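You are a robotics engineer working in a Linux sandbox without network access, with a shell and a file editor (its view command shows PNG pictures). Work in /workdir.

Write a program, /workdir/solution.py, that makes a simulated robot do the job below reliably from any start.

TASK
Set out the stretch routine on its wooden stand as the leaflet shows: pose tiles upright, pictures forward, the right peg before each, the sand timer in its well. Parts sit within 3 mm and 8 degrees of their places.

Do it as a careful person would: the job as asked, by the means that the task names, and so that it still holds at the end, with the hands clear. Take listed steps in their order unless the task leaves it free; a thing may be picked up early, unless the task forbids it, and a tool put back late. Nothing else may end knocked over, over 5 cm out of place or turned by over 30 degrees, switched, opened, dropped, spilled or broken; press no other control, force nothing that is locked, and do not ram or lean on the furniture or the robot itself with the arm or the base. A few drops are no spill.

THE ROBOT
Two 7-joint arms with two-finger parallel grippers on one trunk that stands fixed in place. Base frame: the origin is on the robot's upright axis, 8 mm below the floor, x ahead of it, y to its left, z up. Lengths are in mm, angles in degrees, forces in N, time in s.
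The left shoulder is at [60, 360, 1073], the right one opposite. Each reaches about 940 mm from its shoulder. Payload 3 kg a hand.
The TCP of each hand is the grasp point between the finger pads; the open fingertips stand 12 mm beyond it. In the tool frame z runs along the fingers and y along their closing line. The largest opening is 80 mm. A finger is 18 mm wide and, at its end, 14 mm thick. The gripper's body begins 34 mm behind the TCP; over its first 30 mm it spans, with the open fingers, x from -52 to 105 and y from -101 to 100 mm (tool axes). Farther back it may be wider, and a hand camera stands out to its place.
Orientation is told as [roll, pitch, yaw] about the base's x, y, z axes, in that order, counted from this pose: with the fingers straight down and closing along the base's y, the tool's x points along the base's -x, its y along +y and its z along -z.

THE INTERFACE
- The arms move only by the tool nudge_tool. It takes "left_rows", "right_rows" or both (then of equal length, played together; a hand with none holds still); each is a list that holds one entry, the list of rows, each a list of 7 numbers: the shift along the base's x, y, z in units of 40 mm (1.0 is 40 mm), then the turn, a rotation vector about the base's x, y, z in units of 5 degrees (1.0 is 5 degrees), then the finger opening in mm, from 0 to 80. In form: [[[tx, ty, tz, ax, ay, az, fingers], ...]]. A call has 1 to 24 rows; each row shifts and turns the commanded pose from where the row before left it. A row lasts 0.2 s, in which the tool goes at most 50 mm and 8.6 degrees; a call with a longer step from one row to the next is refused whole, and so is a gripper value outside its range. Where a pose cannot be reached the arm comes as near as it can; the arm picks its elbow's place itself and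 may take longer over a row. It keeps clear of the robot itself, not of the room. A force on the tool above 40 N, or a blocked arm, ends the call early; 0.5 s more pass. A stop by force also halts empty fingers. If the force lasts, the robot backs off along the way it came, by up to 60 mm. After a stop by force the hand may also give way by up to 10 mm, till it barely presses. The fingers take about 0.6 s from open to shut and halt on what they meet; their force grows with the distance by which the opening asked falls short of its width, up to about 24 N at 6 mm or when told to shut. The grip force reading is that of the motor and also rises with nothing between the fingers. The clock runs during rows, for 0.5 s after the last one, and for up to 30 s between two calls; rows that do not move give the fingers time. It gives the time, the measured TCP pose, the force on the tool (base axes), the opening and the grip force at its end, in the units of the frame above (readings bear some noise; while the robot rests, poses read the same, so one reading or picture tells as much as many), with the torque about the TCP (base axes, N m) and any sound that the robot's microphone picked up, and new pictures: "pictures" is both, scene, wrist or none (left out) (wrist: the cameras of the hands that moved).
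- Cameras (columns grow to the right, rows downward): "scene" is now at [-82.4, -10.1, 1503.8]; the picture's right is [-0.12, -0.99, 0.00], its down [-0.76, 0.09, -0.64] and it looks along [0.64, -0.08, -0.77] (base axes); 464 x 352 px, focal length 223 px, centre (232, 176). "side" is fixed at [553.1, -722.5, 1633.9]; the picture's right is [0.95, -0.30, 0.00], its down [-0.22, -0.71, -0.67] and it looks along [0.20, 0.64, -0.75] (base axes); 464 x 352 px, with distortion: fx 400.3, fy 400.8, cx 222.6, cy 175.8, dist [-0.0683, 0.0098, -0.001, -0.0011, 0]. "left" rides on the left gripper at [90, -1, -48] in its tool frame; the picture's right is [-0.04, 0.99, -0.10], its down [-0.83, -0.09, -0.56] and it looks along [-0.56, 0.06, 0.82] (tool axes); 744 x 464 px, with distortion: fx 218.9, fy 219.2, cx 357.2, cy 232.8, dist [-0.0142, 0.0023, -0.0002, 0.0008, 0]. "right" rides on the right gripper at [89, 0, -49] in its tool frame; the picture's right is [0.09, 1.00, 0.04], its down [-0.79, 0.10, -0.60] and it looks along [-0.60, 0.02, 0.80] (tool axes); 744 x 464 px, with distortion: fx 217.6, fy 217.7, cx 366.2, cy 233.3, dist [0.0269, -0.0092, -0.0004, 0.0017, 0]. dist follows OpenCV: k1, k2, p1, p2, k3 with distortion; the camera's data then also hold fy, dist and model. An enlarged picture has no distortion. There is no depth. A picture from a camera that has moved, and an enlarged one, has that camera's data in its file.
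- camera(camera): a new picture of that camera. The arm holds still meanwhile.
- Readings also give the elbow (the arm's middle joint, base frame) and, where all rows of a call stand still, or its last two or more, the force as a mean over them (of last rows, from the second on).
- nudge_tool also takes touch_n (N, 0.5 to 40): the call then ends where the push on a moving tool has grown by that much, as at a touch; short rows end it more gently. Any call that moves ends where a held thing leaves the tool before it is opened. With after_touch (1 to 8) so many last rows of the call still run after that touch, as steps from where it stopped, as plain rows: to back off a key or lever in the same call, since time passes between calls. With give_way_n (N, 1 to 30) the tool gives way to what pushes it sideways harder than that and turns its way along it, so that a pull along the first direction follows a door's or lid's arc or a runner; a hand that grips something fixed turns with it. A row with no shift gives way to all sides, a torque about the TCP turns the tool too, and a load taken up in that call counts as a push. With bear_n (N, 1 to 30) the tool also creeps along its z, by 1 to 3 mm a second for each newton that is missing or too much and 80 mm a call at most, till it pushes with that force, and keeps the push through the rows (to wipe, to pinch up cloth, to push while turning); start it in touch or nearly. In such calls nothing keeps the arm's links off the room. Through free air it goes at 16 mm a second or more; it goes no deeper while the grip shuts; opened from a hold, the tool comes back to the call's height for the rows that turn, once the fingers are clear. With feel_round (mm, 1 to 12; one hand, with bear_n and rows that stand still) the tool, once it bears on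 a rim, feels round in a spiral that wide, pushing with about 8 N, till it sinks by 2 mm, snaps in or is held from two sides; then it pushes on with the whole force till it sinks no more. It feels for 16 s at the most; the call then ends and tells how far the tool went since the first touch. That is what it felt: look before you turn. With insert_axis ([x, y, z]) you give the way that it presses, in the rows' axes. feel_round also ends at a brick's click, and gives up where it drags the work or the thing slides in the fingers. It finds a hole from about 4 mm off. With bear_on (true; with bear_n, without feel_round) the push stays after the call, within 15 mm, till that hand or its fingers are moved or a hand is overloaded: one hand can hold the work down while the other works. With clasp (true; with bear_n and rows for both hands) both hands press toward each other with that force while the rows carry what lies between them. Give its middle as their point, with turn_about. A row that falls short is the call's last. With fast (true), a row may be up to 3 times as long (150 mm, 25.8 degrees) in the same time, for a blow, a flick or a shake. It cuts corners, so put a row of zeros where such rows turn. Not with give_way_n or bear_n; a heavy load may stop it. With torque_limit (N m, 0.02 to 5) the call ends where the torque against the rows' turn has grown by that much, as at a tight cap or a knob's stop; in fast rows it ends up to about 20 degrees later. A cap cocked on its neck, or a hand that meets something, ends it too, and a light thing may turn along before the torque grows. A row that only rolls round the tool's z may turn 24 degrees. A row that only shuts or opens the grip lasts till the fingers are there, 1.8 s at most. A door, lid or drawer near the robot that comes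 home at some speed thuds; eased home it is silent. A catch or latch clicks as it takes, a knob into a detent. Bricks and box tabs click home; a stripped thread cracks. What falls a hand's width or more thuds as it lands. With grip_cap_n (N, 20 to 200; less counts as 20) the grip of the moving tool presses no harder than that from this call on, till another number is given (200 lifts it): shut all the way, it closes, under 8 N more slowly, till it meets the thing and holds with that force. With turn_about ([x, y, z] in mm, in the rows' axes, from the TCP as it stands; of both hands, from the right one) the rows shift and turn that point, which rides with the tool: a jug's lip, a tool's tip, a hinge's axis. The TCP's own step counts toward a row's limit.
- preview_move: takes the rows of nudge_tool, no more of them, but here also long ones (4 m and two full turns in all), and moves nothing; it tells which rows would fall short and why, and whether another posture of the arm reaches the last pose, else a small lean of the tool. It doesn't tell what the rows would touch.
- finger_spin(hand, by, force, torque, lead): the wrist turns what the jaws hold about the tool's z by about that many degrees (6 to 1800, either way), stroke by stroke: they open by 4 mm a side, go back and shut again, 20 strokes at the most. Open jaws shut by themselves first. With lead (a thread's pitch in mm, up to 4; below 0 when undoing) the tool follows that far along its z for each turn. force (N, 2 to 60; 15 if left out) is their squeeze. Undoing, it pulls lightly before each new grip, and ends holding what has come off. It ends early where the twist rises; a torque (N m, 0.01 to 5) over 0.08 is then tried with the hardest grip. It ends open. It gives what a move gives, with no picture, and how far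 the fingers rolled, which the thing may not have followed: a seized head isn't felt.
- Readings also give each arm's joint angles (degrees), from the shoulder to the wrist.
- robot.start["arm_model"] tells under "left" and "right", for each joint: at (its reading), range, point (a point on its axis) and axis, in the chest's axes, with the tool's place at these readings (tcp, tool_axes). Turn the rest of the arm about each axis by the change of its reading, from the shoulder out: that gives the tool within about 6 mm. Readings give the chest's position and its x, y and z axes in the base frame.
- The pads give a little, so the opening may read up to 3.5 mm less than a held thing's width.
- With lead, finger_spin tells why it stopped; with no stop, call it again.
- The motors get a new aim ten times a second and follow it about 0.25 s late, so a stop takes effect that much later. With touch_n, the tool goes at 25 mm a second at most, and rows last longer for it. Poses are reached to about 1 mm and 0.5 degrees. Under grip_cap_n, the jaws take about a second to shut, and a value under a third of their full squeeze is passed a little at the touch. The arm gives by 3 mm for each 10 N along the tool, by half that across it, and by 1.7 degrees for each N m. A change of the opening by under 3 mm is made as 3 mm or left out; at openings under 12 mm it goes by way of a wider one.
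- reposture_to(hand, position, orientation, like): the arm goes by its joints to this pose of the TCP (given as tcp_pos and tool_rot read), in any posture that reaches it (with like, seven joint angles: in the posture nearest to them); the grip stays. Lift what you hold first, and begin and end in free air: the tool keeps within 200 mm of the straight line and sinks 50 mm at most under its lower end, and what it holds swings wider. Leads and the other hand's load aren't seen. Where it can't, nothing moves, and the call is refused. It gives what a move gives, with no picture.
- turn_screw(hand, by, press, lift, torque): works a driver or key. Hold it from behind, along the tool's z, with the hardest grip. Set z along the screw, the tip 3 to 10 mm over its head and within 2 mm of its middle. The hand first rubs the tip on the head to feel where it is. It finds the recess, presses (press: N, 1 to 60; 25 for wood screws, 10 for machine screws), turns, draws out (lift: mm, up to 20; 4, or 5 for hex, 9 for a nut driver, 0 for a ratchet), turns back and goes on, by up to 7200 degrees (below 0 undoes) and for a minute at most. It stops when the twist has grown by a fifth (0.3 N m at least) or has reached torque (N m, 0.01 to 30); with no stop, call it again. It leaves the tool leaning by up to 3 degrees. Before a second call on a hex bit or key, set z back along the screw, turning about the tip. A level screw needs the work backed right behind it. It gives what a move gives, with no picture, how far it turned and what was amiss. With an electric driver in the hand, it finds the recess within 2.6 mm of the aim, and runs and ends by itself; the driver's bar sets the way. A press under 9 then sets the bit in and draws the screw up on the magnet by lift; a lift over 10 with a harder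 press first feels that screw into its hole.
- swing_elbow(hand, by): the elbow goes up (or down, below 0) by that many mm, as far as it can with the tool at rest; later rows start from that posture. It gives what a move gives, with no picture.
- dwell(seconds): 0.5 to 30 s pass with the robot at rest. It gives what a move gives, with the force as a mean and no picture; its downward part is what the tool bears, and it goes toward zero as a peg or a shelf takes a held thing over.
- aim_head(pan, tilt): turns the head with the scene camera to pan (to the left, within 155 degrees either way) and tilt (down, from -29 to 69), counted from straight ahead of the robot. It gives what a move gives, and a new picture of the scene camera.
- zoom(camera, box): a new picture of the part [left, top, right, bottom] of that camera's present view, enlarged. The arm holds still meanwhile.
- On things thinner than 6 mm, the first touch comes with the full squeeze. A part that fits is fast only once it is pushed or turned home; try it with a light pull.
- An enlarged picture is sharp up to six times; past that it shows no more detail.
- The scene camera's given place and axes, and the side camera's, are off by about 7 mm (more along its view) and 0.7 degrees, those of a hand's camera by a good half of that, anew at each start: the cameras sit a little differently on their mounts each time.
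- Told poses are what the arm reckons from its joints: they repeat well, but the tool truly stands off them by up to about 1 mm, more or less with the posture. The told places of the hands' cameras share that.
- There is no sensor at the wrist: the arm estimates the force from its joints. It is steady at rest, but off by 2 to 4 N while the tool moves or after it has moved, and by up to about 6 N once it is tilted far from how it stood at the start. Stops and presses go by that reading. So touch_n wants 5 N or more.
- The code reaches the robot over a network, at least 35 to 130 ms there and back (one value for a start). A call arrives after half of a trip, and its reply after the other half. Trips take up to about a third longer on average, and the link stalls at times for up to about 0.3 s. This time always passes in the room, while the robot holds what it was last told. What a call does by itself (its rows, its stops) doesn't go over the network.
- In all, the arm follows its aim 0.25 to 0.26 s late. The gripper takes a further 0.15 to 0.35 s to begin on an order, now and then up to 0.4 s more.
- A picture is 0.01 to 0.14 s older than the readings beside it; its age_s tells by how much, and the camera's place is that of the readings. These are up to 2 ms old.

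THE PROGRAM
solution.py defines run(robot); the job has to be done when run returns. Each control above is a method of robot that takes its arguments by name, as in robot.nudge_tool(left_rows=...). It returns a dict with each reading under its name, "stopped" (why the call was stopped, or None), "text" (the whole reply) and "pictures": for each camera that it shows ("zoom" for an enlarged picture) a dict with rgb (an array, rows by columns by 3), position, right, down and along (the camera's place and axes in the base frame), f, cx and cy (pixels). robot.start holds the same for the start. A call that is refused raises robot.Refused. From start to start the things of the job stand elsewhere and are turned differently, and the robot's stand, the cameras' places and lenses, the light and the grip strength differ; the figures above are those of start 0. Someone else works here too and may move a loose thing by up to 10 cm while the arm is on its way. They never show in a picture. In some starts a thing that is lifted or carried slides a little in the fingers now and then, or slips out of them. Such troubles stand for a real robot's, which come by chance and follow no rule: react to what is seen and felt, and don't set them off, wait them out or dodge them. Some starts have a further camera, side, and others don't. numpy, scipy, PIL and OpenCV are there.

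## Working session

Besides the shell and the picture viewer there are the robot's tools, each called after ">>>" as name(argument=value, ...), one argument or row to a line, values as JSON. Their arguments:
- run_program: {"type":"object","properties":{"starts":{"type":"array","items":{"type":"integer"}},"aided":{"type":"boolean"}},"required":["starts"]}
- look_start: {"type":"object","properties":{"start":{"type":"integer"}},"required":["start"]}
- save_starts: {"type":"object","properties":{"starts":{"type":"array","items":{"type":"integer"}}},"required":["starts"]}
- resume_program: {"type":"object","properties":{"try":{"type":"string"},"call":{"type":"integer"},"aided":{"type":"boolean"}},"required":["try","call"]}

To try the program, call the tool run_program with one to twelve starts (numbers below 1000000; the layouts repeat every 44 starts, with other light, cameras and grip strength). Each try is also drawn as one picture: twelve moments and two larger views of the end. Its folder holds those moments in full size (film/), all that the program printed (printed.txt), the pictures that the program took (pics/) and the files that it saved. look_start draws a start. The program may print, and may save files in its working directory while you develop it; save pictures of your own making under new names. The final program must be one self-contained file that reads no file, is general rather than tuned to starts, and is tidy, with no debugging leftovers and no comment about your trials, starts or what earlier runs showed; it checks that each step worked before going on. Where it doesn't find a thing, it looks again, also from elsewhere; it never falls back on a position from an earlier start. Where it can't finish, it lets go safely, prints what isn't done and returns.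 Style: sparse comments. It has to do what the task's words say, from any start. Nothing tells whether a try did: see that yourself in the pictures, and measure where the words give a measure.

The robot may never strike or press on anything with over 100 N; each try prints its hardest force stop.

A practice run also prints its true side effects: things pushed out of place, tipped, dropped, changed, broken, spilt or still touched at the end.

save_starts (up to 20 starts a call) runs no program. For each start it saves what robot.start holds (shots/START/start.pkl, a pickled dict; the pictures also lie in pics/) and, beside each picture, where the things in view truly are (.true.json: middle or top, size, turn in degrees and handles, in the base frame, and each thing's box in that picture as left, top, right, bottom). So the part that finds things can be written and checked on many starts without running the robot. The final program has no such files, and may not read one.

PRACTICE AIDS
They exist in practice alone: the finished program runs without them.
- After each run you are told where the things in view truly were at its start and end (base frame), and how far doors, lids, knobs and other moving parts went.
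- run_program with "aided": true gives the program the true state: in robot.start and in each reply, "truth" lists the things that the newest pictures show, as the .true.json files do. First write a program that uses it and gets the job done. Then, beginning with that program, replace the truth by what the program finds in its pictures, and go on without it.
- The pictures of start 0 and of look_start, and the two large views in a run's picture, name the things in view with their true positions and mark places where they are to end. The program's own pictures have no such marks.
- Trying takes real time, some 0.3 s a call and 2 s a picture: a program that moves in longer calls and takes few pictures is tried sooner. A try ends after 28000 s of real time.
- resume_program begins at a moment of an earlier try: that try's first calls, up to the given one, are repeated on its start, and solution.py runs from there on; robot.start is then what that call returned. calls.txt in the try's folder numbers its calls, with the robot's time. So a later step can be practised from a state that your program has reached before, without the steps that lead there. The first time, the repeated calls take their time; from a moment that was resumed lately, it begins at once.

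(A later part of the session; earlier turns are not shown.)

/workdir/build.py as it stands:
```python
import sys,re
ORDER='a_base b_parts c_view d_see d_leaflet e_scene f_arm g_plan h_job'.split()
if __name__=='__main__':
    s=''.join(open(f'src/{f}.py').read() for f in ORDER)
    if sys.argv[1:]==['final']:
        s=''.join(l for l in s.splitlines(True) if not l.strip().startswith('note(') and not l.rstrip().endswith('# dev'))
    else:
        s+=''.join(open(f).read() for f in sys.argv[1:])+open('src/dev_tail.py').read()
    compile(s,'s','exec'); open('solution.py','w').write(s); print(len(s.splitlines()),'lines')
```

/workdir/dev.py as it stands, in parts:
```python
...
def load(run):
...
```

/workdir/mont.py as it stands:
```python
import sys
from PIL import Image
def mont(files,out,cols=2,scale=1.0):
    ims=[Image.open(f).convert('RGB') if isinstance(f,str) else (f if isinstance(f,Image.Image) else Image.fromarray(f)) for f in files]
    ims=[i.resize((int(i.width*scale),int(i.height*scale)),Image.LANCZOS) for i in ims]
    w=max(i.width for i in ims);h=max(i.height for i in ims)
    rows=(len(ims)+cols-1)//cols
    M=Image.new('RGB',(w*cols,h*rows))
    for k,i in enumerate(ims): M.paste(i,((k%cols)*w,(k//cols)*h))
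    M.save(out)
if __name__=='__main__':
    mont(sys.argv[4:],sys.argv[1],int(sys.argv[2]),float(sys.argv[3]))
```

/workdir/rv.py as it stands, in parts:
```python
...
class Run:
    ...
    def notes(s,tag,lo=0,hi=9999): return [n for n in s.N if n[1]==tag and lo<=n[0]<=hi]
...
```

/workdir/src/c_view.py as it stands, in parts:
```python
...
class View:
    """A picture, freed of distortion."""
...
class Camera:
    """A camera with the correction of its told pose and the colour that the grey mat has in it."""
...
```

>>> run_program(
  starts=[32,33,34,35,36,37,38,39,40,41,42,43],
)

```text
start 32: the program ran to its end; ended at 18 s after 13 calls; force stops 0; side effects: none; picture: runs/026_start32/film.png
truly, at the start (base frame, mm): cobra pose tile middle [397.0, 752.0, 843.0], turned 137.0 degrees; left twist pose tile middle [355.0, 706.0, 843.0], turned 137.0 degrees; right twist pose tile middle [681.0, 317.0, 843.0], turned -43.0 degrees; half plank pose tile middle [440.0, 797.0, 843.0], turned -43.0 degrees; child pose tile middle [766.0, 408.0, 843.0], turned 137.0 degrees; down dog pose tile middle [724.0, 362.0, 843.0], turned -41.0 degrees; tall kneeling pose tile middle [313.0, 661.0, 843.0], turned -42.0 degrees; side bend pose tile middle [808.0, 453.0, 843.0], turned -43.0 degrees; breath peg middle [426.0, 591.0, 811.0], turned -44.0 degrees; breath peg middle [473.0, 495.0, 825.0], turned -43.0 degrees; breath peg middle [566.0, 409.0, 825.0], turned 123.0 degrees; breath peg middle [385.0, 601.0, 825.0], turned 89.0 degrees; breath peg middle [535.0, 437.0, 825.0], turned -43.0 degrees; breath peg middle [652.0, 379.0, 821.0], turned -72.0 degrees; breath peg middle [482.0, 538.0, 811.0], turned 139.0 degrees; breath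 peg middle [504.0, 466.0, 825.0], turned -43.0 degrees
truly, at the end (base frame, mm): cobra pose tile middle [397.0, 752.0, 843.0], turned 137.0 degrees; left twist pose tile middle [355.0, 706.0, 843.0], turned 137.0 degrees; right twist pose tile middle [681.0, 317.0, 843.0], turned -43.0 degrees; half plank pose tile middle [440.0, 797.0, 843.0], turned -43.0 degrees; child pose tile middle [766.0, 408.0, 843.0], turned 137.0 degrees; down dog pose tile middle [724.0, 362.0, 843.0], turned -41.0 degrees; tall kneeling pose tile middle [313.0, 661.0, 843.0], turned -42.0 degrees; side bend pose tile middle [808.0, 453.0, 843.0], turned -43.0 degrees; breath peg middle [426.0, 591.0, 811.0], turned -44.0 degrees; breath peg middle [473.0, 495.0, 825.0], turned -43.0 degrees; breath peg middle [566.0, 409.0, 825.0], turned 123.0 degrees; breath peg middle [385.0, 601.0, 825.0], turned 89.0 degrees; breath peg middle [535.0, 437.0, 825.0], turned -43.0 degrees; breath peg middle [652.0, 379.0, 821.0], turned -72.0 degrees; breath peg middle [482.0, 538.0, 811.0], turned 139.0 degrees; breath peg middle [504.0, 466.0, 825.0], turned -43.0 degrees
the stand is not to be seen
not done: nothing has been set out

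start 33: the program ran to its end; ended at 1043 s after 610 calls; force stops 0; side effects: none; picture: runs/026_start33/film.png
truly, at the start (base frame, mm): cobra pose tile middle [784.0, -193.0, 840.0], turned -93.0 degrees; left twist pose tile middle [871.0, 308.0, 840.0], turned -93.0 degrees; right twist pose tile middle [908.0, -199.0, 840.0], turned -93.0 degrees; half plank pose tile middle [747.0, 314.0, 840.0], turned -93.0 degrees; child pose tile middle [846.0, -196.0, 840.0], turned -93.0 degrees; down dog pose tile middle [933.0, 304.0, 840.0], turned -93.0 degrees; tall kneeling pose tile middle [809.0, 311.0, 840.0], turned -93.0 degrees; side bend pose tile middle [722.0, -190.0, 840.0], turned -93.0 degrees; breath peg middle [728.0, 168.0, 822.0], turned -93.0 degrees; breath peg middle [724.0, 84.0, 822.0], turned -93.0 degrees; breath peg middle [717.0, -42.0, 822.0], turned -93.0 degrees; breath peg middle [730.0, 210.0, 822.0], turned -93.0 degrees; breath peg middle [719.0, 0.0, 822.0], turned -93.0 degrees; breath peg middle [744.0, -128.0, 818.0], turned -131.0 degrees; breath peg middle [726.0, 126.0, 822.0], turned -93.0 degrees; breath peg middle [721.0, 42.0, 822.0], turned -93.0 degrees
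truly, at the end (base frame, mm): cobra pose tile middle [930.0, 199.0, 873.0], turned -91.0 degrees; left twist pose tile middle [928.0, 126.0, 873.0], turned -91.0 degrees; right twist pose tile middle [927.0, 52.0, 873.0], turned -91.0 degrees; half plank pose tile middle [926.0, -22.0, 873.0], turned -91.0 degrees; child pose tile middle [866.0, 200.0, 845.0], turned -91.0 degrees; down dog pose tile middle [865.0, 126.0, 845.0], turned -91.0 degrees; tall kneeling pose tile middle [863.0, 53.0, 845.0], turned -92.0 degrees; side bend pose tile middle [862.0, -21.0, 845.0], turned -91.0 degrees; breath peg middle [830.0, -21.0, 828.0], turned -75.0 degrees; breath peg middle [895.0, 52.0, 856.0], turned -105.0 degrees; breath peg middle [896.0, 126.0, 856.0], turned -92.0 degrees; breath peg middle [834.0, 201.0, 828.0], turned -136.0 degrees; breath peg middle [893.0, -22.0, 856.0], turned -79.0 degrees; breath peg middle [833.0, 127.0, 828.0], turned -126.0 degrees; breath peg middle [831.0, 53.0, 828.0], turned -106.0 degrees; breath peg middle [898.0, 200.0, 856.0], turned -94.0 degrees

start 34: the program ran to its end; ended at 826 s after 513 calls; force stops 0; side effects: none; picture: runs/026_start34/film.png
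truly, at the start (base frame, mm): cobra pose tile middle [769.0, -333.0, 841.0], turned 90.0 degrees; left twist pose tile middle [555.0, -329.0, 838.0], turned -95.0 degrees; right twist pose tile middle [553.0, 179.0, 838.0], turned -82.0 degrees; half plank pose tile middle [642.0, 170.0, 841.0], turned -90.0 degrees; child pose tile middle [766.0, 171.0, 841.0], turned 90.0 degrees; down dog pose tile middle [645.0, -334.0, 841.0], turned -90.0 degrees; tall kneeling pose tile middle [704.0, 170.0, 841.0], turned -90.0 degrees; side bend pose tile middle [707.0, -334.0, 841.0], turned -90.0 degrees; breath peg middle [569.0, -61.0, 823.0], turned 3.0 degrees; breath peg middle [570.0, -103.0, 823.0], turned 50.0 degrees; breath peg middle [569.0, 23.0, 823.0], turned -174.0 degrees; breath peg middle [570.0, -229.0, 823.0], turned -64.0 degrees; breath peg middle [570.0, -145.0, 823.0], turned 110.0 degrees; breath peg middle [569.0, -19.0, 823.0], turned -50.0 degrees; breath peg middle [569.0, 65.0, 823.0], turned 165.0 degrees; breath peg middle [570.0, -187.0, 823.0], turned -106.0 degrees
truly, at the end (base frame, mm): cobra pose tile middle [776.0, 64.0, 874.0], turned -90.0 degrees; left twist pose tile middle [776.0, -11.0, 874.0], turned -91.0 degrees; right twist pose tile middle [776.0, -84.0, 874.0], turned -90.0 degrees; half plank pose tile middle [777.0, -158.0, 874.0], turned -91.0 degrees; child pose tile middle [712.0, 64.0, 846.0], turned -90.0 degrees; down dog pose tile middle [712.0, -10.0, 846.0], turned -90.0 degrees; tall kneeling pose tile middle [713.0, -85.0, 846.0], turned -89.0 degrees; side bend pose tile middle [713.0, -158.0, 846.0], turned -89.0 degrees; breath peg middle [681.0, -158.0, 829.0], turned 35.0 degrees; breath peg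 middle [744.0, -84.0, 857.0], turned 50.0 degrees; breath peg middle [744.0, -10.0, 857.0], turned -173.0 degrees; breath peg middle [679.0, 63.0, 829.0], turned -64.0 degrees; breath peg middle [745.0, -159.0, 857.0], turned 124.0 degrees; breath peg middle [743.0, 63.0, 857.0], turned -48.0 degrees; breath peg middle [680.0, -85.0, 829.0], turned 149.0 degrees; breath peg middle [680.0, -11.0, 829.0], turned -107.0 degrees

start 35: the program ran to its end; ended at 1047 s after 609 calls; force stops 0; side effects: none; picture: runs/026_start35/film.png
truly, at the start (base frame, mm): cobra pose tile middle [714.0, 270.0, 842.0], turned -88.0 degrees; left twist pose tile middle [790.0, -232.0, 842.0], turned 92.0 degrees; right twist pose tile middle [652.0, 268.0, 842.0], turned -88.0 degrees; half plank pose tile middle [776.0, 272.0, 842.0], turned -89.0 degrees; child pose tile middle [590.0, 267.0, 842.0], turned 92.0 degrees; down dog pose tile middle [604.0, -237.0, 842.0], turned 92.0 degrees; tall kneeling pose tile middle [728.0, -234.0, 842.0], turned -88.0 degrees; side bend pose tile middle [666.0, -236.0, 842.0], turned 92.0 degrees; breath peg middle [582.0, 119.0, 824.0], turned -88.0 degrees; breath peg middle [584.0, 35.0, 824.0], turned -88.0 degrees; breath peg middle [589.0, -133.0, 824.0], turned -100.0 degrees; breath peg middle [588.0, -91.0, 824.0], turned -157.0 degrees; breath peg middle [587.0, -49.0, 824.0], turned -88.0 degrees; breath peg middle [596.0, 182.0, 824.0], turned -136.0 degrees; breath peg middle [583.0, 77.0, 824.0], turned -161.0 degrees; breath peg middle [586.0, -7.0, 824.0], turned 53.0 degrees
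truly, at the end (base frame, mm): cobra pose tile middle [788.0, 164.0, 875.0], turned -88.0 degrees; left twist pose tile middle [790.0, 91.0, 875.0], turned -88.0 degrees; right twist pose tile middle [792.0, 16.0, 875.0], turned -89.0 degrees; half plank pose tile middle [794.0, -57.0, 875.0], turned -89.0 degrees; child pose tile middle [724.0, 163.0, 847.0], turned -89.0 degrees; down dog pose tile middle [726.0, 89.0, 847.0], turned -88.0 degrees; tall kneeling pose tile middle [728.0, 15.0, 847.0], turned -88.0 degrees; side bend pose tile middle [730.0, -59.0, 847.0], turned -89.0 degrees; breath peg middle [694.0, 89.0, 830.0], turned -86.0 degrees; breath peg middle [758.0, 90.0, 858.0], turned -86.0 degrees; breath peg middle [696.0, 14.0, 830.0], turned -102.0 degrees; breath peg middle [762.0, -58.0, 858.0], turned -158.0 degrees; breath peg middle [692.0, 162.0, 830.0], turned -74.0 degrees; breath peg middle [698.0, -60.0, 830.0], turned 170.0 degrees; breath peg middle [760.0, 16.0, 858.0], turned -161.0 degrees; breath peg middle [756.0, 164.0, 858.0], turned 54.0 degrees
the red peg does not seem to be where it was

start 36: the program ran to its end; ended at 986 s after 597 calls; force stops 0; side effects: none; picture: runs/026_start36/film.png
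truly, at the start (base frame, mm): cobra pose tile middle [906.0, 178.0, 854.0], turned -94.0 degrees; left twist pose tile middle [813.0, -321.0, 854.0], turned 86.0 degrees; right twist pose tile middle [782.0, 186.0, 854.0], turned -94.0 degrees; half plank pose tile middle [751.0, -317.0, 854.0], turned 86.0 degrees; child pose tile middle [844.0, 182.0, 854.0], turned 86.0 degrees; down dog pose tile middle [689.0, -314.0, 854.0], turned 86.0 degrees; tall kneeling pose tile middle [720.0, 189.0, 854.0], turned -94.0 degrees; side bend pose tile middle [875.0, -325.0, 854.0], turned -94.0 degrees; breath peg middle [699.0, 43.0, 836.0], turned -73.0 degrees; breath peg middle [689.0, -124.0, 836.0], turned 21.0 degrees; breath peg middle [694.0, -40.0, 836.0], turned 78.0 degrees; breath peg middle [684.0, -208.0, 836.0], turned -96.0 degrees; breath peg middle [686.0, -166.0, 836.0], turned -116.0 degrees; breath peg middle [702.0, 85.0, 836.0], turned 177.0 degrees; breath peg middle [697.0, 2.0, 836.0], turned 106.0 degrees; breath peg middle [692.0, -82.0, 836.0], turned -170.0 degrees
truly, at the end (base frame, mm): cobra pose tile middle [908.0, 71.0, 887.0], turned -94.0 degrees; left twist pose tile middle [903.0, -3.0, 887.0], turned -93.0 degrees; right twist pose tile middle [899.0, -78.0, 887.0], turned -93.0 degrees; half plank pose tile middle [895.0, -150.0, 887.0], turned -94.0 degrees; child pose tile middle [845.0, 74.0, 859.0], turned -93.0 degrees; down dog pose tile middle [840.0, 1.0, 859.0], turned -93.0 degrees; tall kneeling pose tile middle [835.0, -73.0, 859.0], turned -94.0 degrees; side bend pose tile middle [831.0, -147.0, 859.0], turned -93.0 degrees; breath peg middle [876.0, 72.0, 870.0], turned -74.0 degrees; breath peg middle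 [872.0, -2.0, 870.0], turned 21.0 degrees; breath peg middle [803.0, -71.0, 842.0], turned 63.0 degrees; breath peg middle [863.0, -149.0, 870.0], turned -80.0 degrees; breath peg middle [812.0, 77.0, 842.0], turned -114.0 degrees; breath peg middle [808.0, 2.0, 842.0], turned 177.0 degrees; breath peg middle [867.0, -75.0, 870.0], turned 106.0 degrees; breath peg middle [799.0, -146.0, 842.0], turned 27.0 degrees

start 37: the program ran to its end; ended at 1316 s after 754 calls; force stops 0; side effects: none; picture: runs/026_start37/film.png
truly, at the start (base frame, mm): cobra pose tile middle [786.0, 327.0, 844.0], turned 89.0 degrees; left twist pose tile middle [899.0, -179.0, 844.0], turned 89.0 degrees; right twist pose tile middle [724.0, 329.0, 844.0], turned -90.0 degrees; half plank pose tile middle [713.0, -175.0, 844.0], turned 89.0 degrees; child pose tile middle [837.0, -178.0, 844.0], turned 89.0 degrees; down dog pose tile middle [910.0, 325.0, 844.0], turned 89.0 degrees; tall kneeling pose tile middle [848.0, 326.0, 844.0], turned -91.0 degrees; side bend pose tile middle [775.0, -177.0, 844.0], turned 89.0 degrees; breath peg middle [709.0, 224.0, 826.0], turned -18.0 degrees; breath peg middle [707.0, 98.0, 826.0], turned 6.0 degrees; breath peg middle [704.0, -28.0, 826.0], turned -82.0 degrees; breath peg middle [709.0, 182.0, 826.0], turned 178.0 degrees; breath peg middle [705.0, 14.0, 826.0], turned -91.0 degrees; breath peg middle [739.0, -114.0, 822.0], turned -130.0 degrees; breath peg middle [708.0, 140.0, 826.0], turned -91.0 degrees; breath peg middle [706.0, 56.0, 826.0], turned -91.0 degrees
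truly, at the end (base frame, mm): cobra pose tile middle [917.0, 216.0, 877.0], turned -92.0 degrees; left twist pose tile middle [914.0, 142.0, 877.0], turned -92.0 degrees; right twist pose tile middle [911.0, 68.0, 877.0], turned -92.0 degrees; half plank pose tile middle [908.0, -6.0, 877.0], turned -92.0 degrees; child pose tile middle [853.0, 218.0, 849.0], turned -92.0 degrees; down dog pose tile middle [850.0, 144.0, 849.0], turned -92.0 degrees; tall kneeling pose tile middle [847.0, 70.0, 849.0], turned -92.0 degrees; side bend pose tile middle [844.0, -4.0, 849.0], turned -92.0 degrees; breath peg middle [812.0, -2.0, 832.0], turned -48.0 degrees; breath peg middle [879.0, 69.0, 860.0], turned -10.0 degrees; breath peg middle [882.0, 143.0, 860.0], turned -84.0 degrees; breath peg middle [821.0, 219.0, 832.0], turned 180.0 degrees; breath peg middle [876.0, -5.0, 860.0], turned -79.0 degrees; breath peg middle [884.0, 217.0, 860.0], turned -136.0 degrees; breath peg middle [815.0, 72.0, 832.0], turned -93.0 degrees; breath peg middle [818.0, 145.0, 832.0], turned -99.0 degrees

start 38: the program ran to its end; ended at 1099 s after 650 calls; force stops 0; side effects: none; picture: runs/026_start38/film.png
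truly, at the start (base frame, mm): cobra pose tile middle [866.0, 329.0, 853.0], turned 93.0 degrees; left twist pose tile middle [828.0, -178.0, 853.0], turned -87.0 degrees; right twist pose tile middle [766.0, -181.0, 853.0], turned -88.0 degrees; half plank pose tile middle [804.0, 326.0, 853.0], turned 94.0 degrees; child pose tile middle [742.0, 323.0, 853.0], turned 93.0 degrees; down dog pose tile middle [680.0, 320.0, 853.0], turned -86.0 degrees; tall kneeling pose tile middle [704.0, -183.0, 853.0], turned -87.0 degrees; side bend pose tile middle [890.0, -175.0, 853.0], turned 93.0 degrees; breath peg middle [675.0, 173.0, 835.0], turned -10.0 degrees; breath peg middle [673.0, 215.0, 835.0], turned -100.0 degrees; breath peg middle [681.0, 47.0, 835.0], turned -71.0 degrees; breath peg middle [679.0, 89.0, 835.0], turned -174.0 degrees; breath peg middle [677.0, 131.0, 835.0], turned 94.0 degrees; breath peg middle [730.0, -110.0, 820.0], turned -30.0 degrees; breath peg middle [683.0, 5.0, 835.0], turned 177.0 degrees; breath peg middle [685.0, -37.0, 835.0], turned 150.0 degrees
truly, at the end (base frame, mm): cobra pose tile middle [881.0, 222.0, 886.0], turned -87.0 degrees; left twist pose tile middle [884.0, 148.0, 886.0], turned -87.0 degrees; right twist pose tile middle [887.0, 74.0, 886.0], turned -87.0 degrees; half plank pose tile middle [890.0, 1.0, 886.0], turned -87.0 degrees; child pose tile middle [816.0, 219.0, 858.0], turned -87.0 degrees; down dog pose tile middle [820.0, 145.0, 858.0], turned -87.0 degrees; tall kneeling pose tile middle [823.0, 71.0, 858.0], turned -87.0 degrees; side bend pose tile middle [827.0, -2.0, 858.0], turned -88.0 degrees; breath peg middle [788.0, 144.0, 841.0], turned -26.0 degrees; breath peg middle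 [791.0, 70.0, 841.0], turned -101.0 degrees; breath peg middle [852.0, 146.0, 869.0], turned -69.0 degrees; breath peg middle [784.0, 217.0, 841.0], turned -174.0 degrees; breath peg middle [858.0, -1.0, 869.0], turned 110.0 degrees; breath peg middle [794.0, -4.0, 841.0], turned -88.0 degrees; breath peg middle [855.0, 72.0, 869.0], turned 177.0 degrees; breath peg middle [849.0, 220.0, 869.0], turned 154.0 degrees

start 39: the program ran to its end; ended at 1312 s after 747 calls; force stops 0; side effects: none; picture: runs/026_start39/film.png
truly, at the start (base frame, mm): cobra pose tile middle [659.0, -119.0, 844.0], turned 96.0 degrees; left twist pose tile middle [844.0, -104.0, 844.0], turned 94.0 degrees; right twist pose tile middle [720.0, -114.0, 844.0], turned 94.0 degrees; half plank pose tile middle [619.0, 384.0, 844.0], turned 94.0 degrees; child pose tile middle [805.0, 398.0, 844.0], turned 94.0 degrees; down dog pose tile middle [782.0, -109.0, 844.0], turned 94.0 degrees; tall kneeling pose tile middle [743.0, 393.0, 844.0], turned -86.0 degrees; side bend pose tile middle [681.0, 388.0, 844.0], turned -86.0 degrees; breath peg middle [632.0, 69.0, 826.0], turned 118.0 degrees; breath peg middle [638.0, -15.0, 826.0], turned -47.0 degrees; breath peg middle [629.0, 110.0, 826.0], turned 177.0 degrees; breath peg middle [619.0, 236.0, 826.0], turned -87.0 degrees; breath peg middle [625.0, 152.0, 826.0], turned 135.0 degrees; breath peg middle [615.0, 278.0, 826.0], turned -12.0 degrees; breath peg middle [635.0, 27.0, 826.0], turned -155.0 degrees; breath peg middle [622.0, 194.0, 826.0], turned 64.0 degrees
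truly, at the end (base frame, mm): cobra pose tile middle [822.0, 293.0, 877.0], turned -85.0 degrees; left twist pose tile middle [828.0, 218.0, 877.0], turned -84.0 degrees; right twist pose tile middle [834.0, 144.0, 877.0], turned -85.0 degrees; half plank pose tile middle [840.0, 71.0, 877.0], turned -86.0 degrees; child pose tile middle [758.0, 286.0, 849.0], turned -85.0 degrees; down dog pose tile middle [764.0, 213.0, 849.0], turned -86.0 degrees; tall kneeling pose tile middle [770.0, 139.0, 849.0], turned -85.0 degrees; side bend pose tile middle [776.0, 65.0, 849.0], turned -86.0 degrees; breath peg middle [790.0, 289.0, 860.0], turned 120.0 degrees; breath peg middle [802.0, 142.0, 860.0], turned -38.0 degrees; breath peg middle [738.0, 137.0, 832.0], turned 177.0 degrees; breath peg middle [807.0, 69.0, 860.0], turned -83.0 degrees; breath peg middle [726.0, 285.0, 832.0], turned 131.0 degrees; breath peg middle [743.0, 64.0, 832.0], turned 1.0 degrees; breath peg middle [796.0, 216.0, 860.0], turned -156.0 degrees; breath peg middle [732.0, 211.0, 832.0], turned 67.0 degrees
the orange tile has slipped out of the fingers
the green tile has slipped out of the fingers
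the green tile does not go into its seat
the purple tile has slipped out of the fingers

start 40: the program ran to its end; ended at 983 s after 562 calls; force stops 0; side effects: none; picture: runs/026_start40/film.png
truly, at the start (base frame, mm): cobra pose tile middle [829.0, 245.0, 856.0], turned -94.0 degrees; left twist pose tile middle [732.0, -254.0, 856.0], turned 86.0 degrees; right twist pose tile middle [768.0, 249.0, 856.0], turned 86.0 degrees; half plank pose tile middle [670.0, -250.0, 856.0], turned 86.0 degrees; child pose tile middle [608.0, -245.0, 856.0], turned -94.0 degrees; down dog pose tile middle [706.0, 253.0, 856.0], turned 86.0 degrees; tall kneeling pose tile middle [794.0, -258.0, 856.0], turned 86.0 degrees; side bend pose tile middle [644.0, 258.0, 856.0], turned -93.0 degrees; breath peg middle [622.0, 112.0, 838.0], turned -94.0 degrees; breath peg middle [653.0, 24.0, 824.0], turned -94.0 degrees; breath peg middle [607.0, -98.0, 838.0], turned 137.0 degrees; breath peg middle [652.0, 159.0, 834.0], turned -137.0 degrees; breath peg middle [610.0, -56.0, 838.0], turned 66.0 degrees; breath peg middle [623.0, -166.0, 834.0], turned -167.0 degrees; breath peg middle [619.0, 70.0, 838.0], turned 19.0 degrees; breath peg middle [613.0, -14.0, 838.0], turned -155.0 degrees
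truly, at the end (base frame, mm): cobra pose tile middle [831.0, 138.0, 889.0], turned -94.0 degrees; left twist pose tile middle [826.0, 63.0, 889.0], turned -93.0 degrees; right twist pose tile middle [820.0, -11.0, 889.0], turned -94.0 degrees; half plank pose tile middle [815.0, -84.0, 889.0], turned -94.0 degrees; child pose tile middle [767.0, 142.0, 861.0], turned -94.0 degrees; down dog pose tile middle [762.0, 68.0, 861.0], turned -94.0 degrees; tall kneeling pose tile middle [757.0, -5.0, 861.0], turned -94.0 degrees; side bend pose tile middle [752.0, -80.0, 861.0], turned -94.0 degrees; breath peg middle [720.0, -77.0, 844.0], turned -79.0 degrees; breath peg middle [725.0, -4.0, 844.0], turned -34.0 degrees; breath peg middle [788.0, -8.0, 872.0], turned 137.0 degrees; breath peg middle [783.0, -82.0, 872.0], turned -140.0 degrees; breath peg middle [735.0, 144.0, 844.0], turned 65.0 degrees; breath peg middle [730.0, 71.0, 844.0], turned -167.0 degrees; breath peg middle [794.0, 66.0, 872.0], turned 19.0 degrees; breath peg middle [799.0, 140.0, 872.0], turned -158.0 degrees

start 41: the program ran to its end; ended at 1225 s after 724 calls; force stops 0; side effects: none; picture: runs/026_start41/film.png
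truly, at the start (base frame, mm): cobra pose tile middle [876.0, -221.0, 846.0], turned -87.0 degrees; left twist pose tile middle [814.0, -224.0, 846.0], turned 93.0 degrees; right twist pose tile middle [690.0, -230.0, 846.0], turned 93.0 degrees; half plank pose tile middle [791.0, 279.0, 846.0], turned 93.0 degrees; child pose tile middle [752.0, -227.0, 846.0], turned -87.0 degrees; down dog pose tile middle [668.0, 274.0, 846.0], turned 93.0 degrees; tall kneeling pose tile middle [853.0, 282.0, 846.0], turned -87.0 degrees; side bend pose tile middle [730.0, 276.0, 846.0], turned -87.0 degrees; breath peg middle [662.0, 126.0, 828.0], turned -41.0 degrees; breath peg middle [668.0, 0.0, 828.0], turned -50.0 degrees; breath peg middle [664.0, 84.0, 828.0], turned 59.0 degrees; breath peg middle [672.0, -84.0, 828.0], turned 159.0 degrees; breath peg middle [670.0, -42.0, 828.0], turned -96.0 degrees; breath peg middle [619.0, -193.0, 805.0], turned 133.0 degrees; breath peg middle [660.0, 168.0, 828.0], turned -172.0 degrees; breath peg middle [666.0, 42.0, 828.0], turned 93.0 degrees
truly, at the end (base frame, mm): cobra pose tile middle [868.0, 175.0, 879.0], turned -88.0 degrees; left twist pose tile middle [871.0, 102.0, 879.0], turned -88.0 degrees; right twist pose tile middle [874.0, 28.0, 879.0], turned -88.0 degrees; half plank pose tile middle [877.0, -46.0, 879.0], turned -87.0 degrees; child pose tile middle [803.0, 172.0, 851.0], turned -88.0 degrees; down dog pose tile middle [807.0, 98.0, 851.0], turned -87.0 degrees; tall kneeling pose tile middle [810.0, 25.0, 851.0], turned -87.0 degrees; side bend pose tile middle [813.0, -49.0, 851.0], turned -88.0 degrees; breath peg middle [775.0, 97.0, 834.0], turned -41.0 degrees; breath peg middle [838.0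, 100.0, 862.0], turned -50.0 degrees; breath peg middle [842.0, 26.0, 862.0], turned 46.0 degrees; breath peg middle [771.0, 171.0, 834.0], turned 163.0 degrees; breath peg middle [846.0, -48.0, 862.0], turned -97.0 degrees; breath peg middle [781.0, -50.0, 834.0], turned 160.0 degrees; breath peg middle [778.0, 24.0, 834.0], turned -172.0 degrees; breath peg middle [835.0, 174.0, 862.0], turned 95.0 degrees
the red peg does not seem to be where it was

start 42: the program ran to its end; ended at 921 s after 568 calls; force stops 0; side effects: none; picture: runs/026_start42/film.png
truly, at the start (base frame, mm): cobra pose tile middle [692.0, -258.0, 857.0], turned -88.0 degrees; left twist pose tile middle [734.0, 249.0, 857.0], turned -88.0 degrees; right twist pose tile middle [816.0, -253.0, 857.0], turned -88.0 degrees; half plank pose tile middle [610.0, 243.0, 857.0], turned -88.0 degrees; child pose tile middle [754.0, -255.0, 857.0], turned -88.0 degrees; down dog pose tile middle [796.0, 251.0, 857.0], turned -88.0 degrees; tall kneeling pose tile middle [672.0, 246.0, 857.0], turned -88.0 degrees; side bend pose tile middle [631.0, -260.0, 857.0], turned -88.0 degrees; breath peg middle [604.0, 96.0, 839.0], turned -88.0 degrees; breath peg middle [607.0, 12.0, 839.0], turned -88.0 degrees; breath peg middle [613.0, -114.0, 839.0], turned -88.0 degrees; breath peg middle [620.0, 127.0, 839.0], turned -5.0 degrees; breath peg middle [611.0, -72.0, 839.0], turned -88.0 degrees; breath peg middle [634.0, -160.0, 835.0], turned -2.0 degrees; breath peg middle [606.0, 54.0, 839.0], turned -88.0 degrees; breath peg middle [609.0, -30.0, 839.0], turned -88.0 degrees
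truly, at the end (base frame, mm): cobra pose tile middle [810.0, 144.0, 890.0], turned -88.0 degrees; left twist pose tile middle [812.0, 70.0, 890.0], turned -88.0 degrees; right twist pose tile middle [815.0, -4.0, 890.0], turned -88.0 degrees; half plank pose tile middle [818.0, -77.0, 890.0], turned -87.0 degrees; child pose tile middle [745.0, 142.0, 862.0], turned -88.0 degrees; down dog pose tile middle [748.0, 68.0, 862.0], turned -88.0 degrees; tall kneeling pose tile middle [751.0, -6.0, 862.0], turned -87.0 degrees; side bend pose tile middle [754.0, -80.0, 862.0], turned -87.0 degrees; breath peg middle [716.0, 67.0, 845.0], turned -86.0 degrees; breath peg middle [780.0, 69.0, 873.0], turned -88.0 degrees; breath peg middle [783.0, -5.0, 873.0], turned -87.0 degrees; breath peg middle [714.0, 141.0, 845.0], turned -26.0 degrees; breath peg middle [786.0, -78.0, 873.0], turned -88.0 degrees; breath peg middle [722.0, -81.0, 845.0], turned 176.0 degrees; breath peg middle [719.0, -7.0, 845.0], turned -102.0 degrees; breath peg middle [777.0, 144.0, 873.0], turned -87.0 degrees
the white sand timer does not seem to be where it was

start 43: the program ran to its end; ended at 1222 s after 675 calls; force stops 0; side effects: none; picture: runs/026_start43/film.png
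truly, at the start (base frame, mm): cobra pose tile middle [683.0, -354.0, 857.0], turned -93.0 degrees; left twist pose tile middle [770.0, 146.0, 857.0], turned -93.0 degrees; right twist pose tile middle [806.0, -360.0, 857.0], turned -93.0 degrees; half plank pose tile middle [647.0, 153.0, 857.0], turned -93.0 degrees; child pose tile middle [745.0, -357.0, 857.0], turned -93.0 degrees; down dog pose tile middle [832.0, 143.0, 857.0], turned -93.0 degrees; tall kneeling pose tile middle [709.0, 150.0, 857.0], turned -93.0 degrees; side bend pose tile middle [621.0, -351.0, 857.0], turned -93.0 degrees; breath peg middle [627.0, 7.0, 839.0], turned -93.0 degrees; breath peg middle [623.0, -77.0, 839.0], turned -93.0 degrees; breath peg middle [616.0, -203.0, 839.0], turned -93.0 degrees; breath peg middle [629.0, 48.0, 839.0], turned -93.0 degrees; breath peg middle [618.0, -161.0, 839.0], turned -93.0 degrees; breath peg middle [616.0, -273.0, 835.0], turned -33.0 degrees; breath peg middle [625.0, -35.0, 839.0], turned -93.0 degrees; breath peg middle [621.0, -119.0, 839.0], turned -93.0 degrees
truly, at the end (base frame, mm): cobra pose tile middle [836.0, 35.0, 890.0], turned -93.0 degrees; left twist pose tile middle [832.0, -37.0, 890.0], turned -93.0 degrees; right twist pose tile middle [828.0, -111.0, 890.0], turned -92.0 degrees; half plank pose tile middle [824.0, -186.0, 890.0], turned -93.0 degrees; child pose tile middle [772.0, 40.0, 862.0], turned -93.0 degrees; down dog pose tile middle [768.0, -34.0, 862.0], turned -92.0 degrees; tall kneeling pose tile middle [765.0, -108.0, 862.0], turned -93.0 degrees; side bend pose tile middle [760.0, -182.0, 862.0], turned -92.0 degrees; breath peg middle [803.0, 38.0, 873.0], turned -95.0 degrees; breath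 peg middle [732.0, -107.0, 845.0], turned -94.0 degrees; breath peg middle [800.0, -36.0, 873.0], turned -94.0 degrees; breath peg middle [792.0, -184.0, 873.0], turned -92.0 degrees; breath peg middle [740.0, 41.0, 845.0], turned -93.0 degrees; breath peg middle [729.0, -181.0, 845.0], turned 54.0 degrees; breath peg middle [796.0, -111.0, 873.0], turned -76.0 degrees; breath peg middle [736.0, -33.0, 845.0], turned -89.0 degrees
the orange tile has slipped out of the fingers
the orange tile does not go into its seat
the white sand timer does not seem to be where it was
the white peg does not seem to be where it was
the white peg does not seem to be where it was
```

```bash
cd /workdir && cp solution.py tmp/solution_026.py && cat ends.py && ls runs/026_start32/pics runs/026_start32/film | tr '\n' ' ' && cat runs/026_start32/pics/000_scene.json && python mont.py tmp/a.png 3 0.8 runs/026_start32/pics/000_*.png $(ls runs/026_start32/film/*.png | tail -2)
```

```text
import sys
from rv import *
ims=[]
for run in sys.argv[1:]:
    R=Run(run); S=R.stand
    z=[p for p in R.pics if p['cam']=='scene' and p['zoom']][-2:]
    row=[]
    for p,ys in zip(z,[(200,-10),(-10,-220)]):
        v=R.view(p['call'])
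        Y,X=np.meshgrid(np.linspace(*ys,315),np.linspace(290,-20,300))
        P=np.stack([X,Y,np.full(X.shape,24.)],-1)
        row.append(sample(v.rgb,v.project(apply(S,P))).astype(np.uint8))
    im=np.ascontiguousarray(np.hstack(row)); cv2.putText(im,run,(5,15),0,.5,(255,255,0),1); ims.append(im)
mont(ims,'tmp/a.png',3,1)
runs/026_start32/film: 00_0s.png 01_8s.png 02_8s.png 03_13s.png 04_13s.png 05_14s.png 06_14s.png 07_16s.png 08_16s.png 09_18s.png 10_18s.png 11_18s.png  runs/026_start32/pics: 000_left.json 000_left.png 000_right.json 000_right.png 000_scene.json 000_scene.png 000_side.json 000_side.png 007_scene.json 007_scene.png 008_zoom.json 008_zoom.png 009_scene.json 009_scene.png 010_zoom.json 010_zoom.png 011_scene.json 011_scene.png 012_zoom.json 012_zoom.png 013_scene.json 013_scene.png 014_zoom.json 014_zoom.png {"position": [-90.1, 50.0, 1515.0], "right": [0.5596, -0.8288, 0.0], "down": [-0.5604, -0.3784, -0.7367], "along": [0.6106, 0.4123, -0.6762], "f": 193.1, "cx": 232.0, "cy": 176.0, "age_s": 0.028}
```

View /workdir/runs/026_start32/film.png

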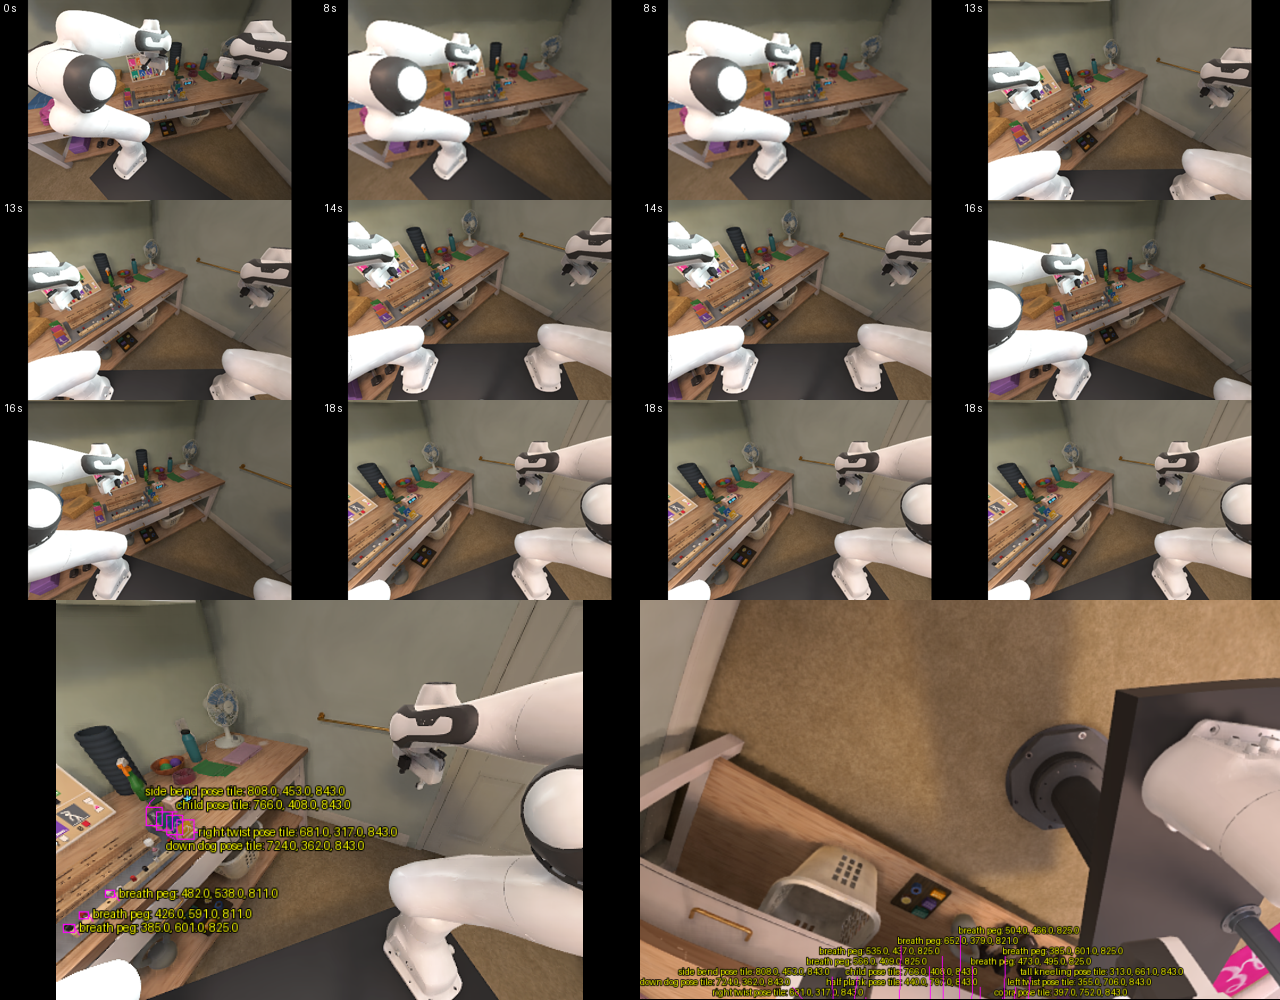

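>>> save_starts(
  starts=[32,76,120,164,208,252],
)

```text
shots/32: start.pkl, pics/000_scene.true.json, pics/000_right.true.json, pics/000_left.true.json, pics/000_side.true.json
shots/76: start.pkl, pics/000_scene.true.json, pics/000_right.true.json, pics/000_left.true.json, pics/000_side.true.json
shots/120: start.pkl, pics/000_scene.true.json, pics/000_right.true.json, pics/000_left.true.json, pics/000_side.true.json
shots/164: start.pkl, pics/000_scene.true.json, pics/000_right.true.json, pics/000_left.true.json, pics/000_side.true.json
shots/208: start.pkl, pics/000_scene.true.json, pics/000_right.true.json, pics/000_left.true.json, pics/000_side.true.json
shots/252: start.pkl, pics/000_scene.true.json, pics/000_right.true.json, pics/000_left.true.json, pics/000_side.true.json
```

```bash
cd /workdir && cat > tmp/t80.py <<'EOF'
import pickle,json,glob,numpy as np
for s in (32,76,120,164,208,252):
    d=pickle.load(open(f'shots/{s}/start.pkl','rb'))
    t=json.load(open(f'shots/{s}/pics/000_side.true.json'))
    t=t if isinstance(t,list) else t.get('things',t)
    print(s,d['head pan, tilt'],d['left_tcp_pos'],d['right_tcp_pos'],d['left_tool_rot'],d['chest axes'][0],[(x['name'][:5],x.get('middle')) for x in t if 'side' in x['name']])
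print(d['left_joint angles'],d['right_joint angles']); print(d['arm_model']['left']['range'])
pans=[]
for r in sorted(glob.glob('runs/02[0-5]_*')):
    L=pickle.load(open(r+'/log.pkl','rb')); N=pickle.load(open(r+'/notes.pkl','rb')); c=[n for n in N if n[1]=='calibrated'][0][2]
    pans.append((L[0][2]['head pan, tilt'][0],np.degrees(np.arctan2(c[1,3],c[0,3])),np.degrees(np.arctan2(c[1,0],c[0,0])),*c[:3,3]))
pans=np.array(pans); print(pans.min(0).round(),pans.max(0).round(),(pans[:,0]-pans[:,1]).min(),(pans[:,0]-pans[:,1]).max())
EOF
python tmp/t80.py
cat > ends2.py <<'EOF'
import sys,glob,json
from rv import *
from PIL import Image
ims=[]
def view(f):
    p=json.load(open(f[:-4]+'.json')); p['rgb']=np.array(Image.open(f).convert('RGB')); return View(p,Camera(None,'scene'))
for run in sys.argv[1:]:
    z=sorted(glob.glob(f'runs/{run}/pics/*_zoom.png'),key=lambda f:int(f.split('/')[-1].split('_')[0]))
    im=np.ascontiguousarray(np.hstack([np.array(Image.open(f).convert('RGB')) for f in z[-2:]])); cv2.putText(im,run,(5,20),0,.7,(255,255,0),2); ims.append(im)
mont(ims,'tmp/a.png',3,0.7)
EOF
python ends2.py 026_start{33..43}
```

```text
32 [34.0, 42.5] [438.5, 453.2, 1155.9] [602.4, 4.3, 1158.8] [-0.1, 0.0, 0.1] [1.0, 0.0, 0.0] [('side ', None)]
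76 [0.3, 38.0] [572.2, 283.2, 1119.4] [533.2, -196.5, 1148.4] [0.0, 0.0, 0.0] [1.0, 0.0, 0.0] [('side ', None)]
120 [-1.5, 38.3] [538.6, 288.8, 1122.6] [674.3, -165.1, 1074.0] [0.0, 0.0, 0.0] [1.0, 0.0, 0.0] [('side ', None)]
164 [35.3, 40.5] [386.7, 465.3, 1068.7] [602.5, 47.5, 1056.5] [-0.1, 0.0, 0.2] [1.0, 0.0002, 0.0] [('side ', None)]
208 [0.5, 38.1] [512.0, 340.2, 1097.3] [607.8, -131.7, 1087.4] [0.0, 0.0, -0.1] [1.0, 0.0004, 0.0] [('side ', None)]
252 [0.9, 37.9] [518.3, 355.5, 1162.5] [598.3, -189.6, 1154.6] [0.0, 0.0, 0.1] [1.0, 0.0004, 0.0] [('side ', None)]
[3.2, -18.4, -2.3, 124.8, -0.7, 73.6, 1.3] [12.8, 0.4, 4.7, 105.6, 0.0, 74.0, 17.5]
[[-164.0, 164.0], [-99.0, 99.0], [-164.0, 164.0], [6.0, 174.0], [-164.0, 164.0], [-33.0, 179.0], [-209.0, 119.0]]
[ -16.  -12.   -7.  648. -157.  800.] [  9.  11.   7. 823. 139. 826.] -12.589242511929134 4.300878884582892
```

View /workdir/tmp/a.png

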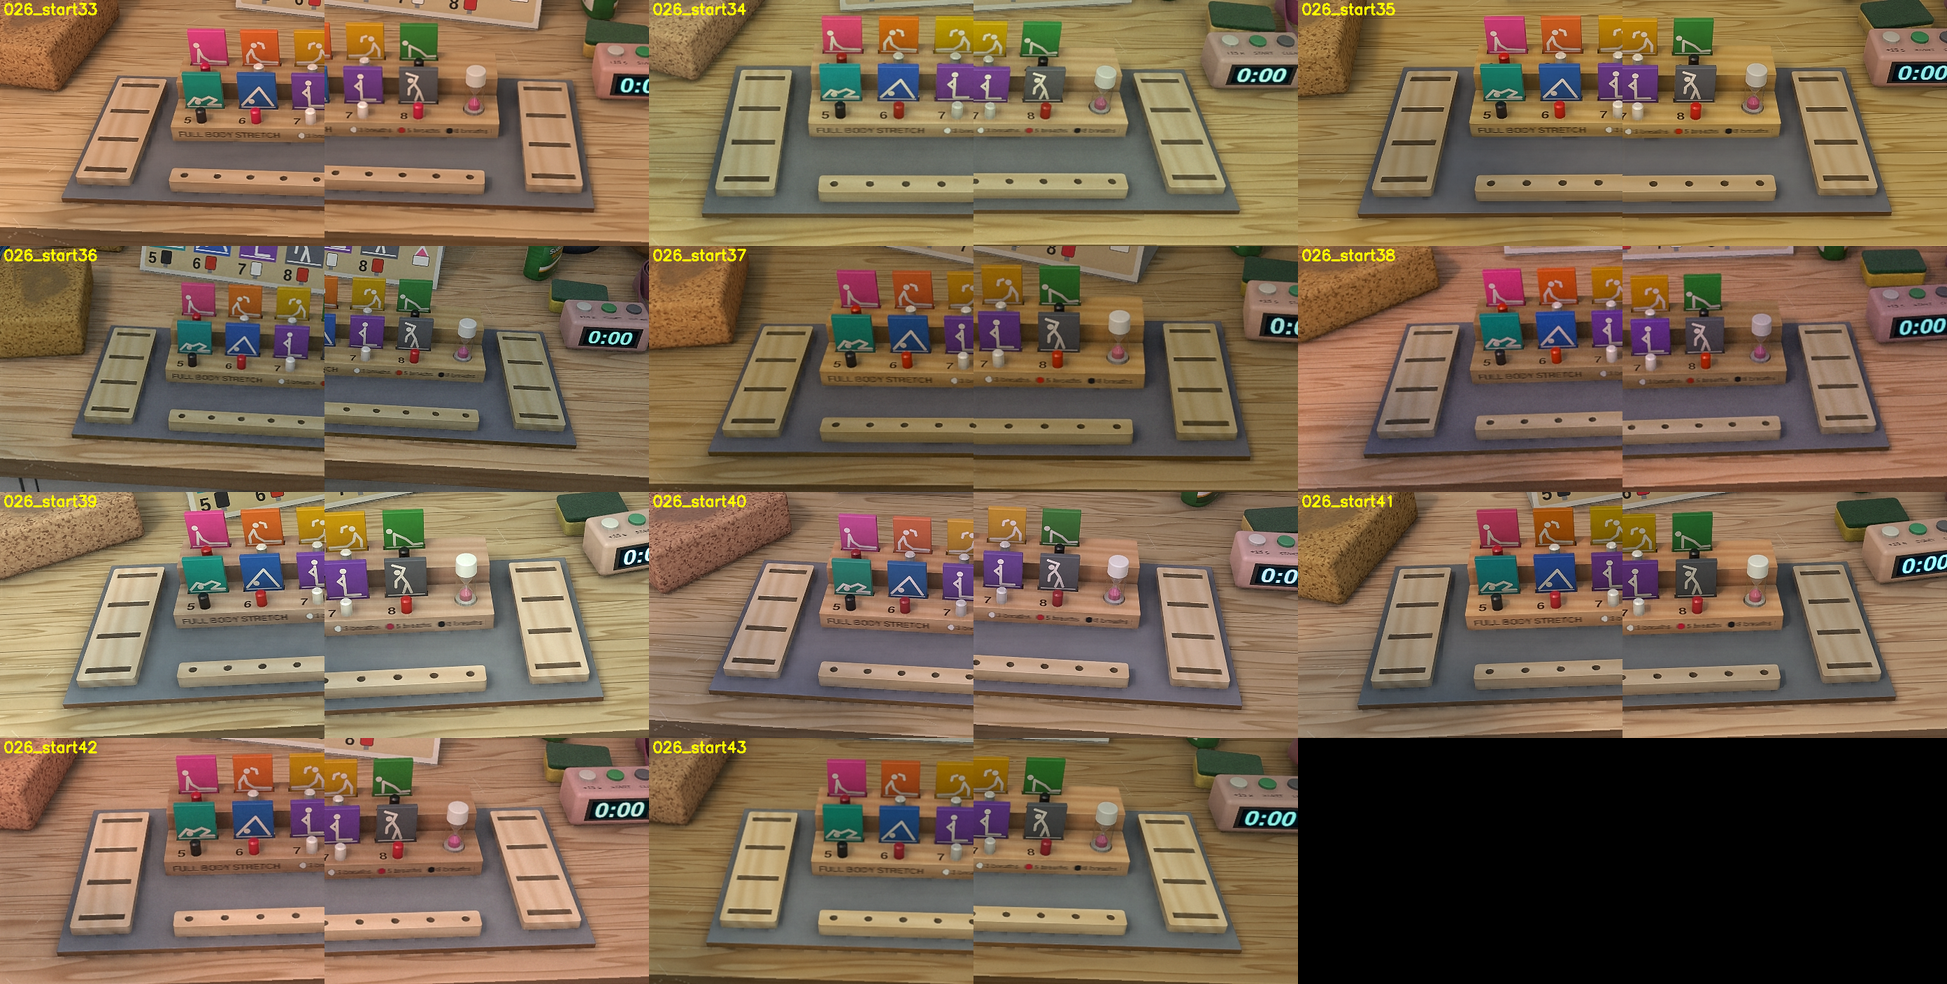

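>>> save_starts(
  starts=[296,340,384,428,472,516,560,604,648,692,736,780,824,868,912,956,1000,1044,1088,1132],
)

```text
shots/296: start.pkl, pics/000_scene.true.json, pics/000_right.true.json, pics/000_left.true.json, pics/000_side.true.json
shots/340: start.pkl, pics/000_scene.true.json, pics/000_right.true.json, pics/000_left.true.json, pics/000_side.true.json
shots/384: start.pkl, pics/000_scene.true.json, pics/000_right.true.json, pics/000_left.true.json, pics/000_side.true.json
shots/428: start.pkl, pics/000_scene.true.json, pics/000_right.true.json, pics/000_left.true.json, pics/000_side.true.json
shots/472: start.pkl, pics/000_scene.true.json, pics/000_right.true.json, pics/000_left.true.json, pics/000_side.true.json
shots/516: start.pkl, pics/000_scene.true.json, pics/000_right.true.json, pics/000_left.true.json, pics/000_side.true.json
shots/560: start.pkl, pics/000_scene.true.json, pics/000_right.true.json, pics/000_left.true.json, pics/000_side.true.json
shots/604: start.pkl, pics/000_scene.true.json, pics/000_right.true.json, pics/000_left.true.json, pics/000_side.true.json
shots/648: start.pkl, pics/000_scene.true.json, pics/000_right.true.json, pics/000_left.true.json, pics/000_side.true.json
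shots/692: start.pkl, pics/000_scene.true.json, pics/000_right.true.json, pics/000_left.true.json, pics/000_side.true.json
shots/736: start.pkl, pics/000_scene.true.json, pics/000_right.true.json, pics/000_left.true.json, pics/000_side.true.json
shots/780: start.pkl, pics/000_scene.true.json, pics/000_right.true.json, pics/000_left.true.json, pics/000_side.true.json
shots/824: start.pkl, pics/000_scene.true.json, pics/000_right.true.json, pics/000_left.true.json, pics/000_side.true.json
shots/868: start.pkl, pics/000_scene.true.json, pics/000_right.true.json, pics/000_left.true.json, pics/000_side.true.json
shots/912: start.pkl, pics/000_scene.true.json, pics/000_right.true.json, pics/000_left.true.json, pics/000_side.true.json
shots/956: start.pkl, pics/000_scene.true.json, pics/000_right.true.json, pics/000_left.true.json, pics/000_side.true.json
shots/1000: start.pkl, pics/000_scene.true.json, pics/000_right.true.json, pics/000_left.true.json, pics/000_side.true.json
shots/1044: start.pkl, pics/000_scene.true.json, pics/000_right.true.json, pics/000_left.true.json, pics/000_side.true.json
shots/1088: start.pkl, pics/000_scene.true.json, pics/000_right.true.json, pics/000_left.true.json, pics/000_side.true.json
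shots/1132: start.pkl, pics/000_scene.true.json, pics/000_right.true.json, pics/000_left.true.json, pics/000_side.true.json
```

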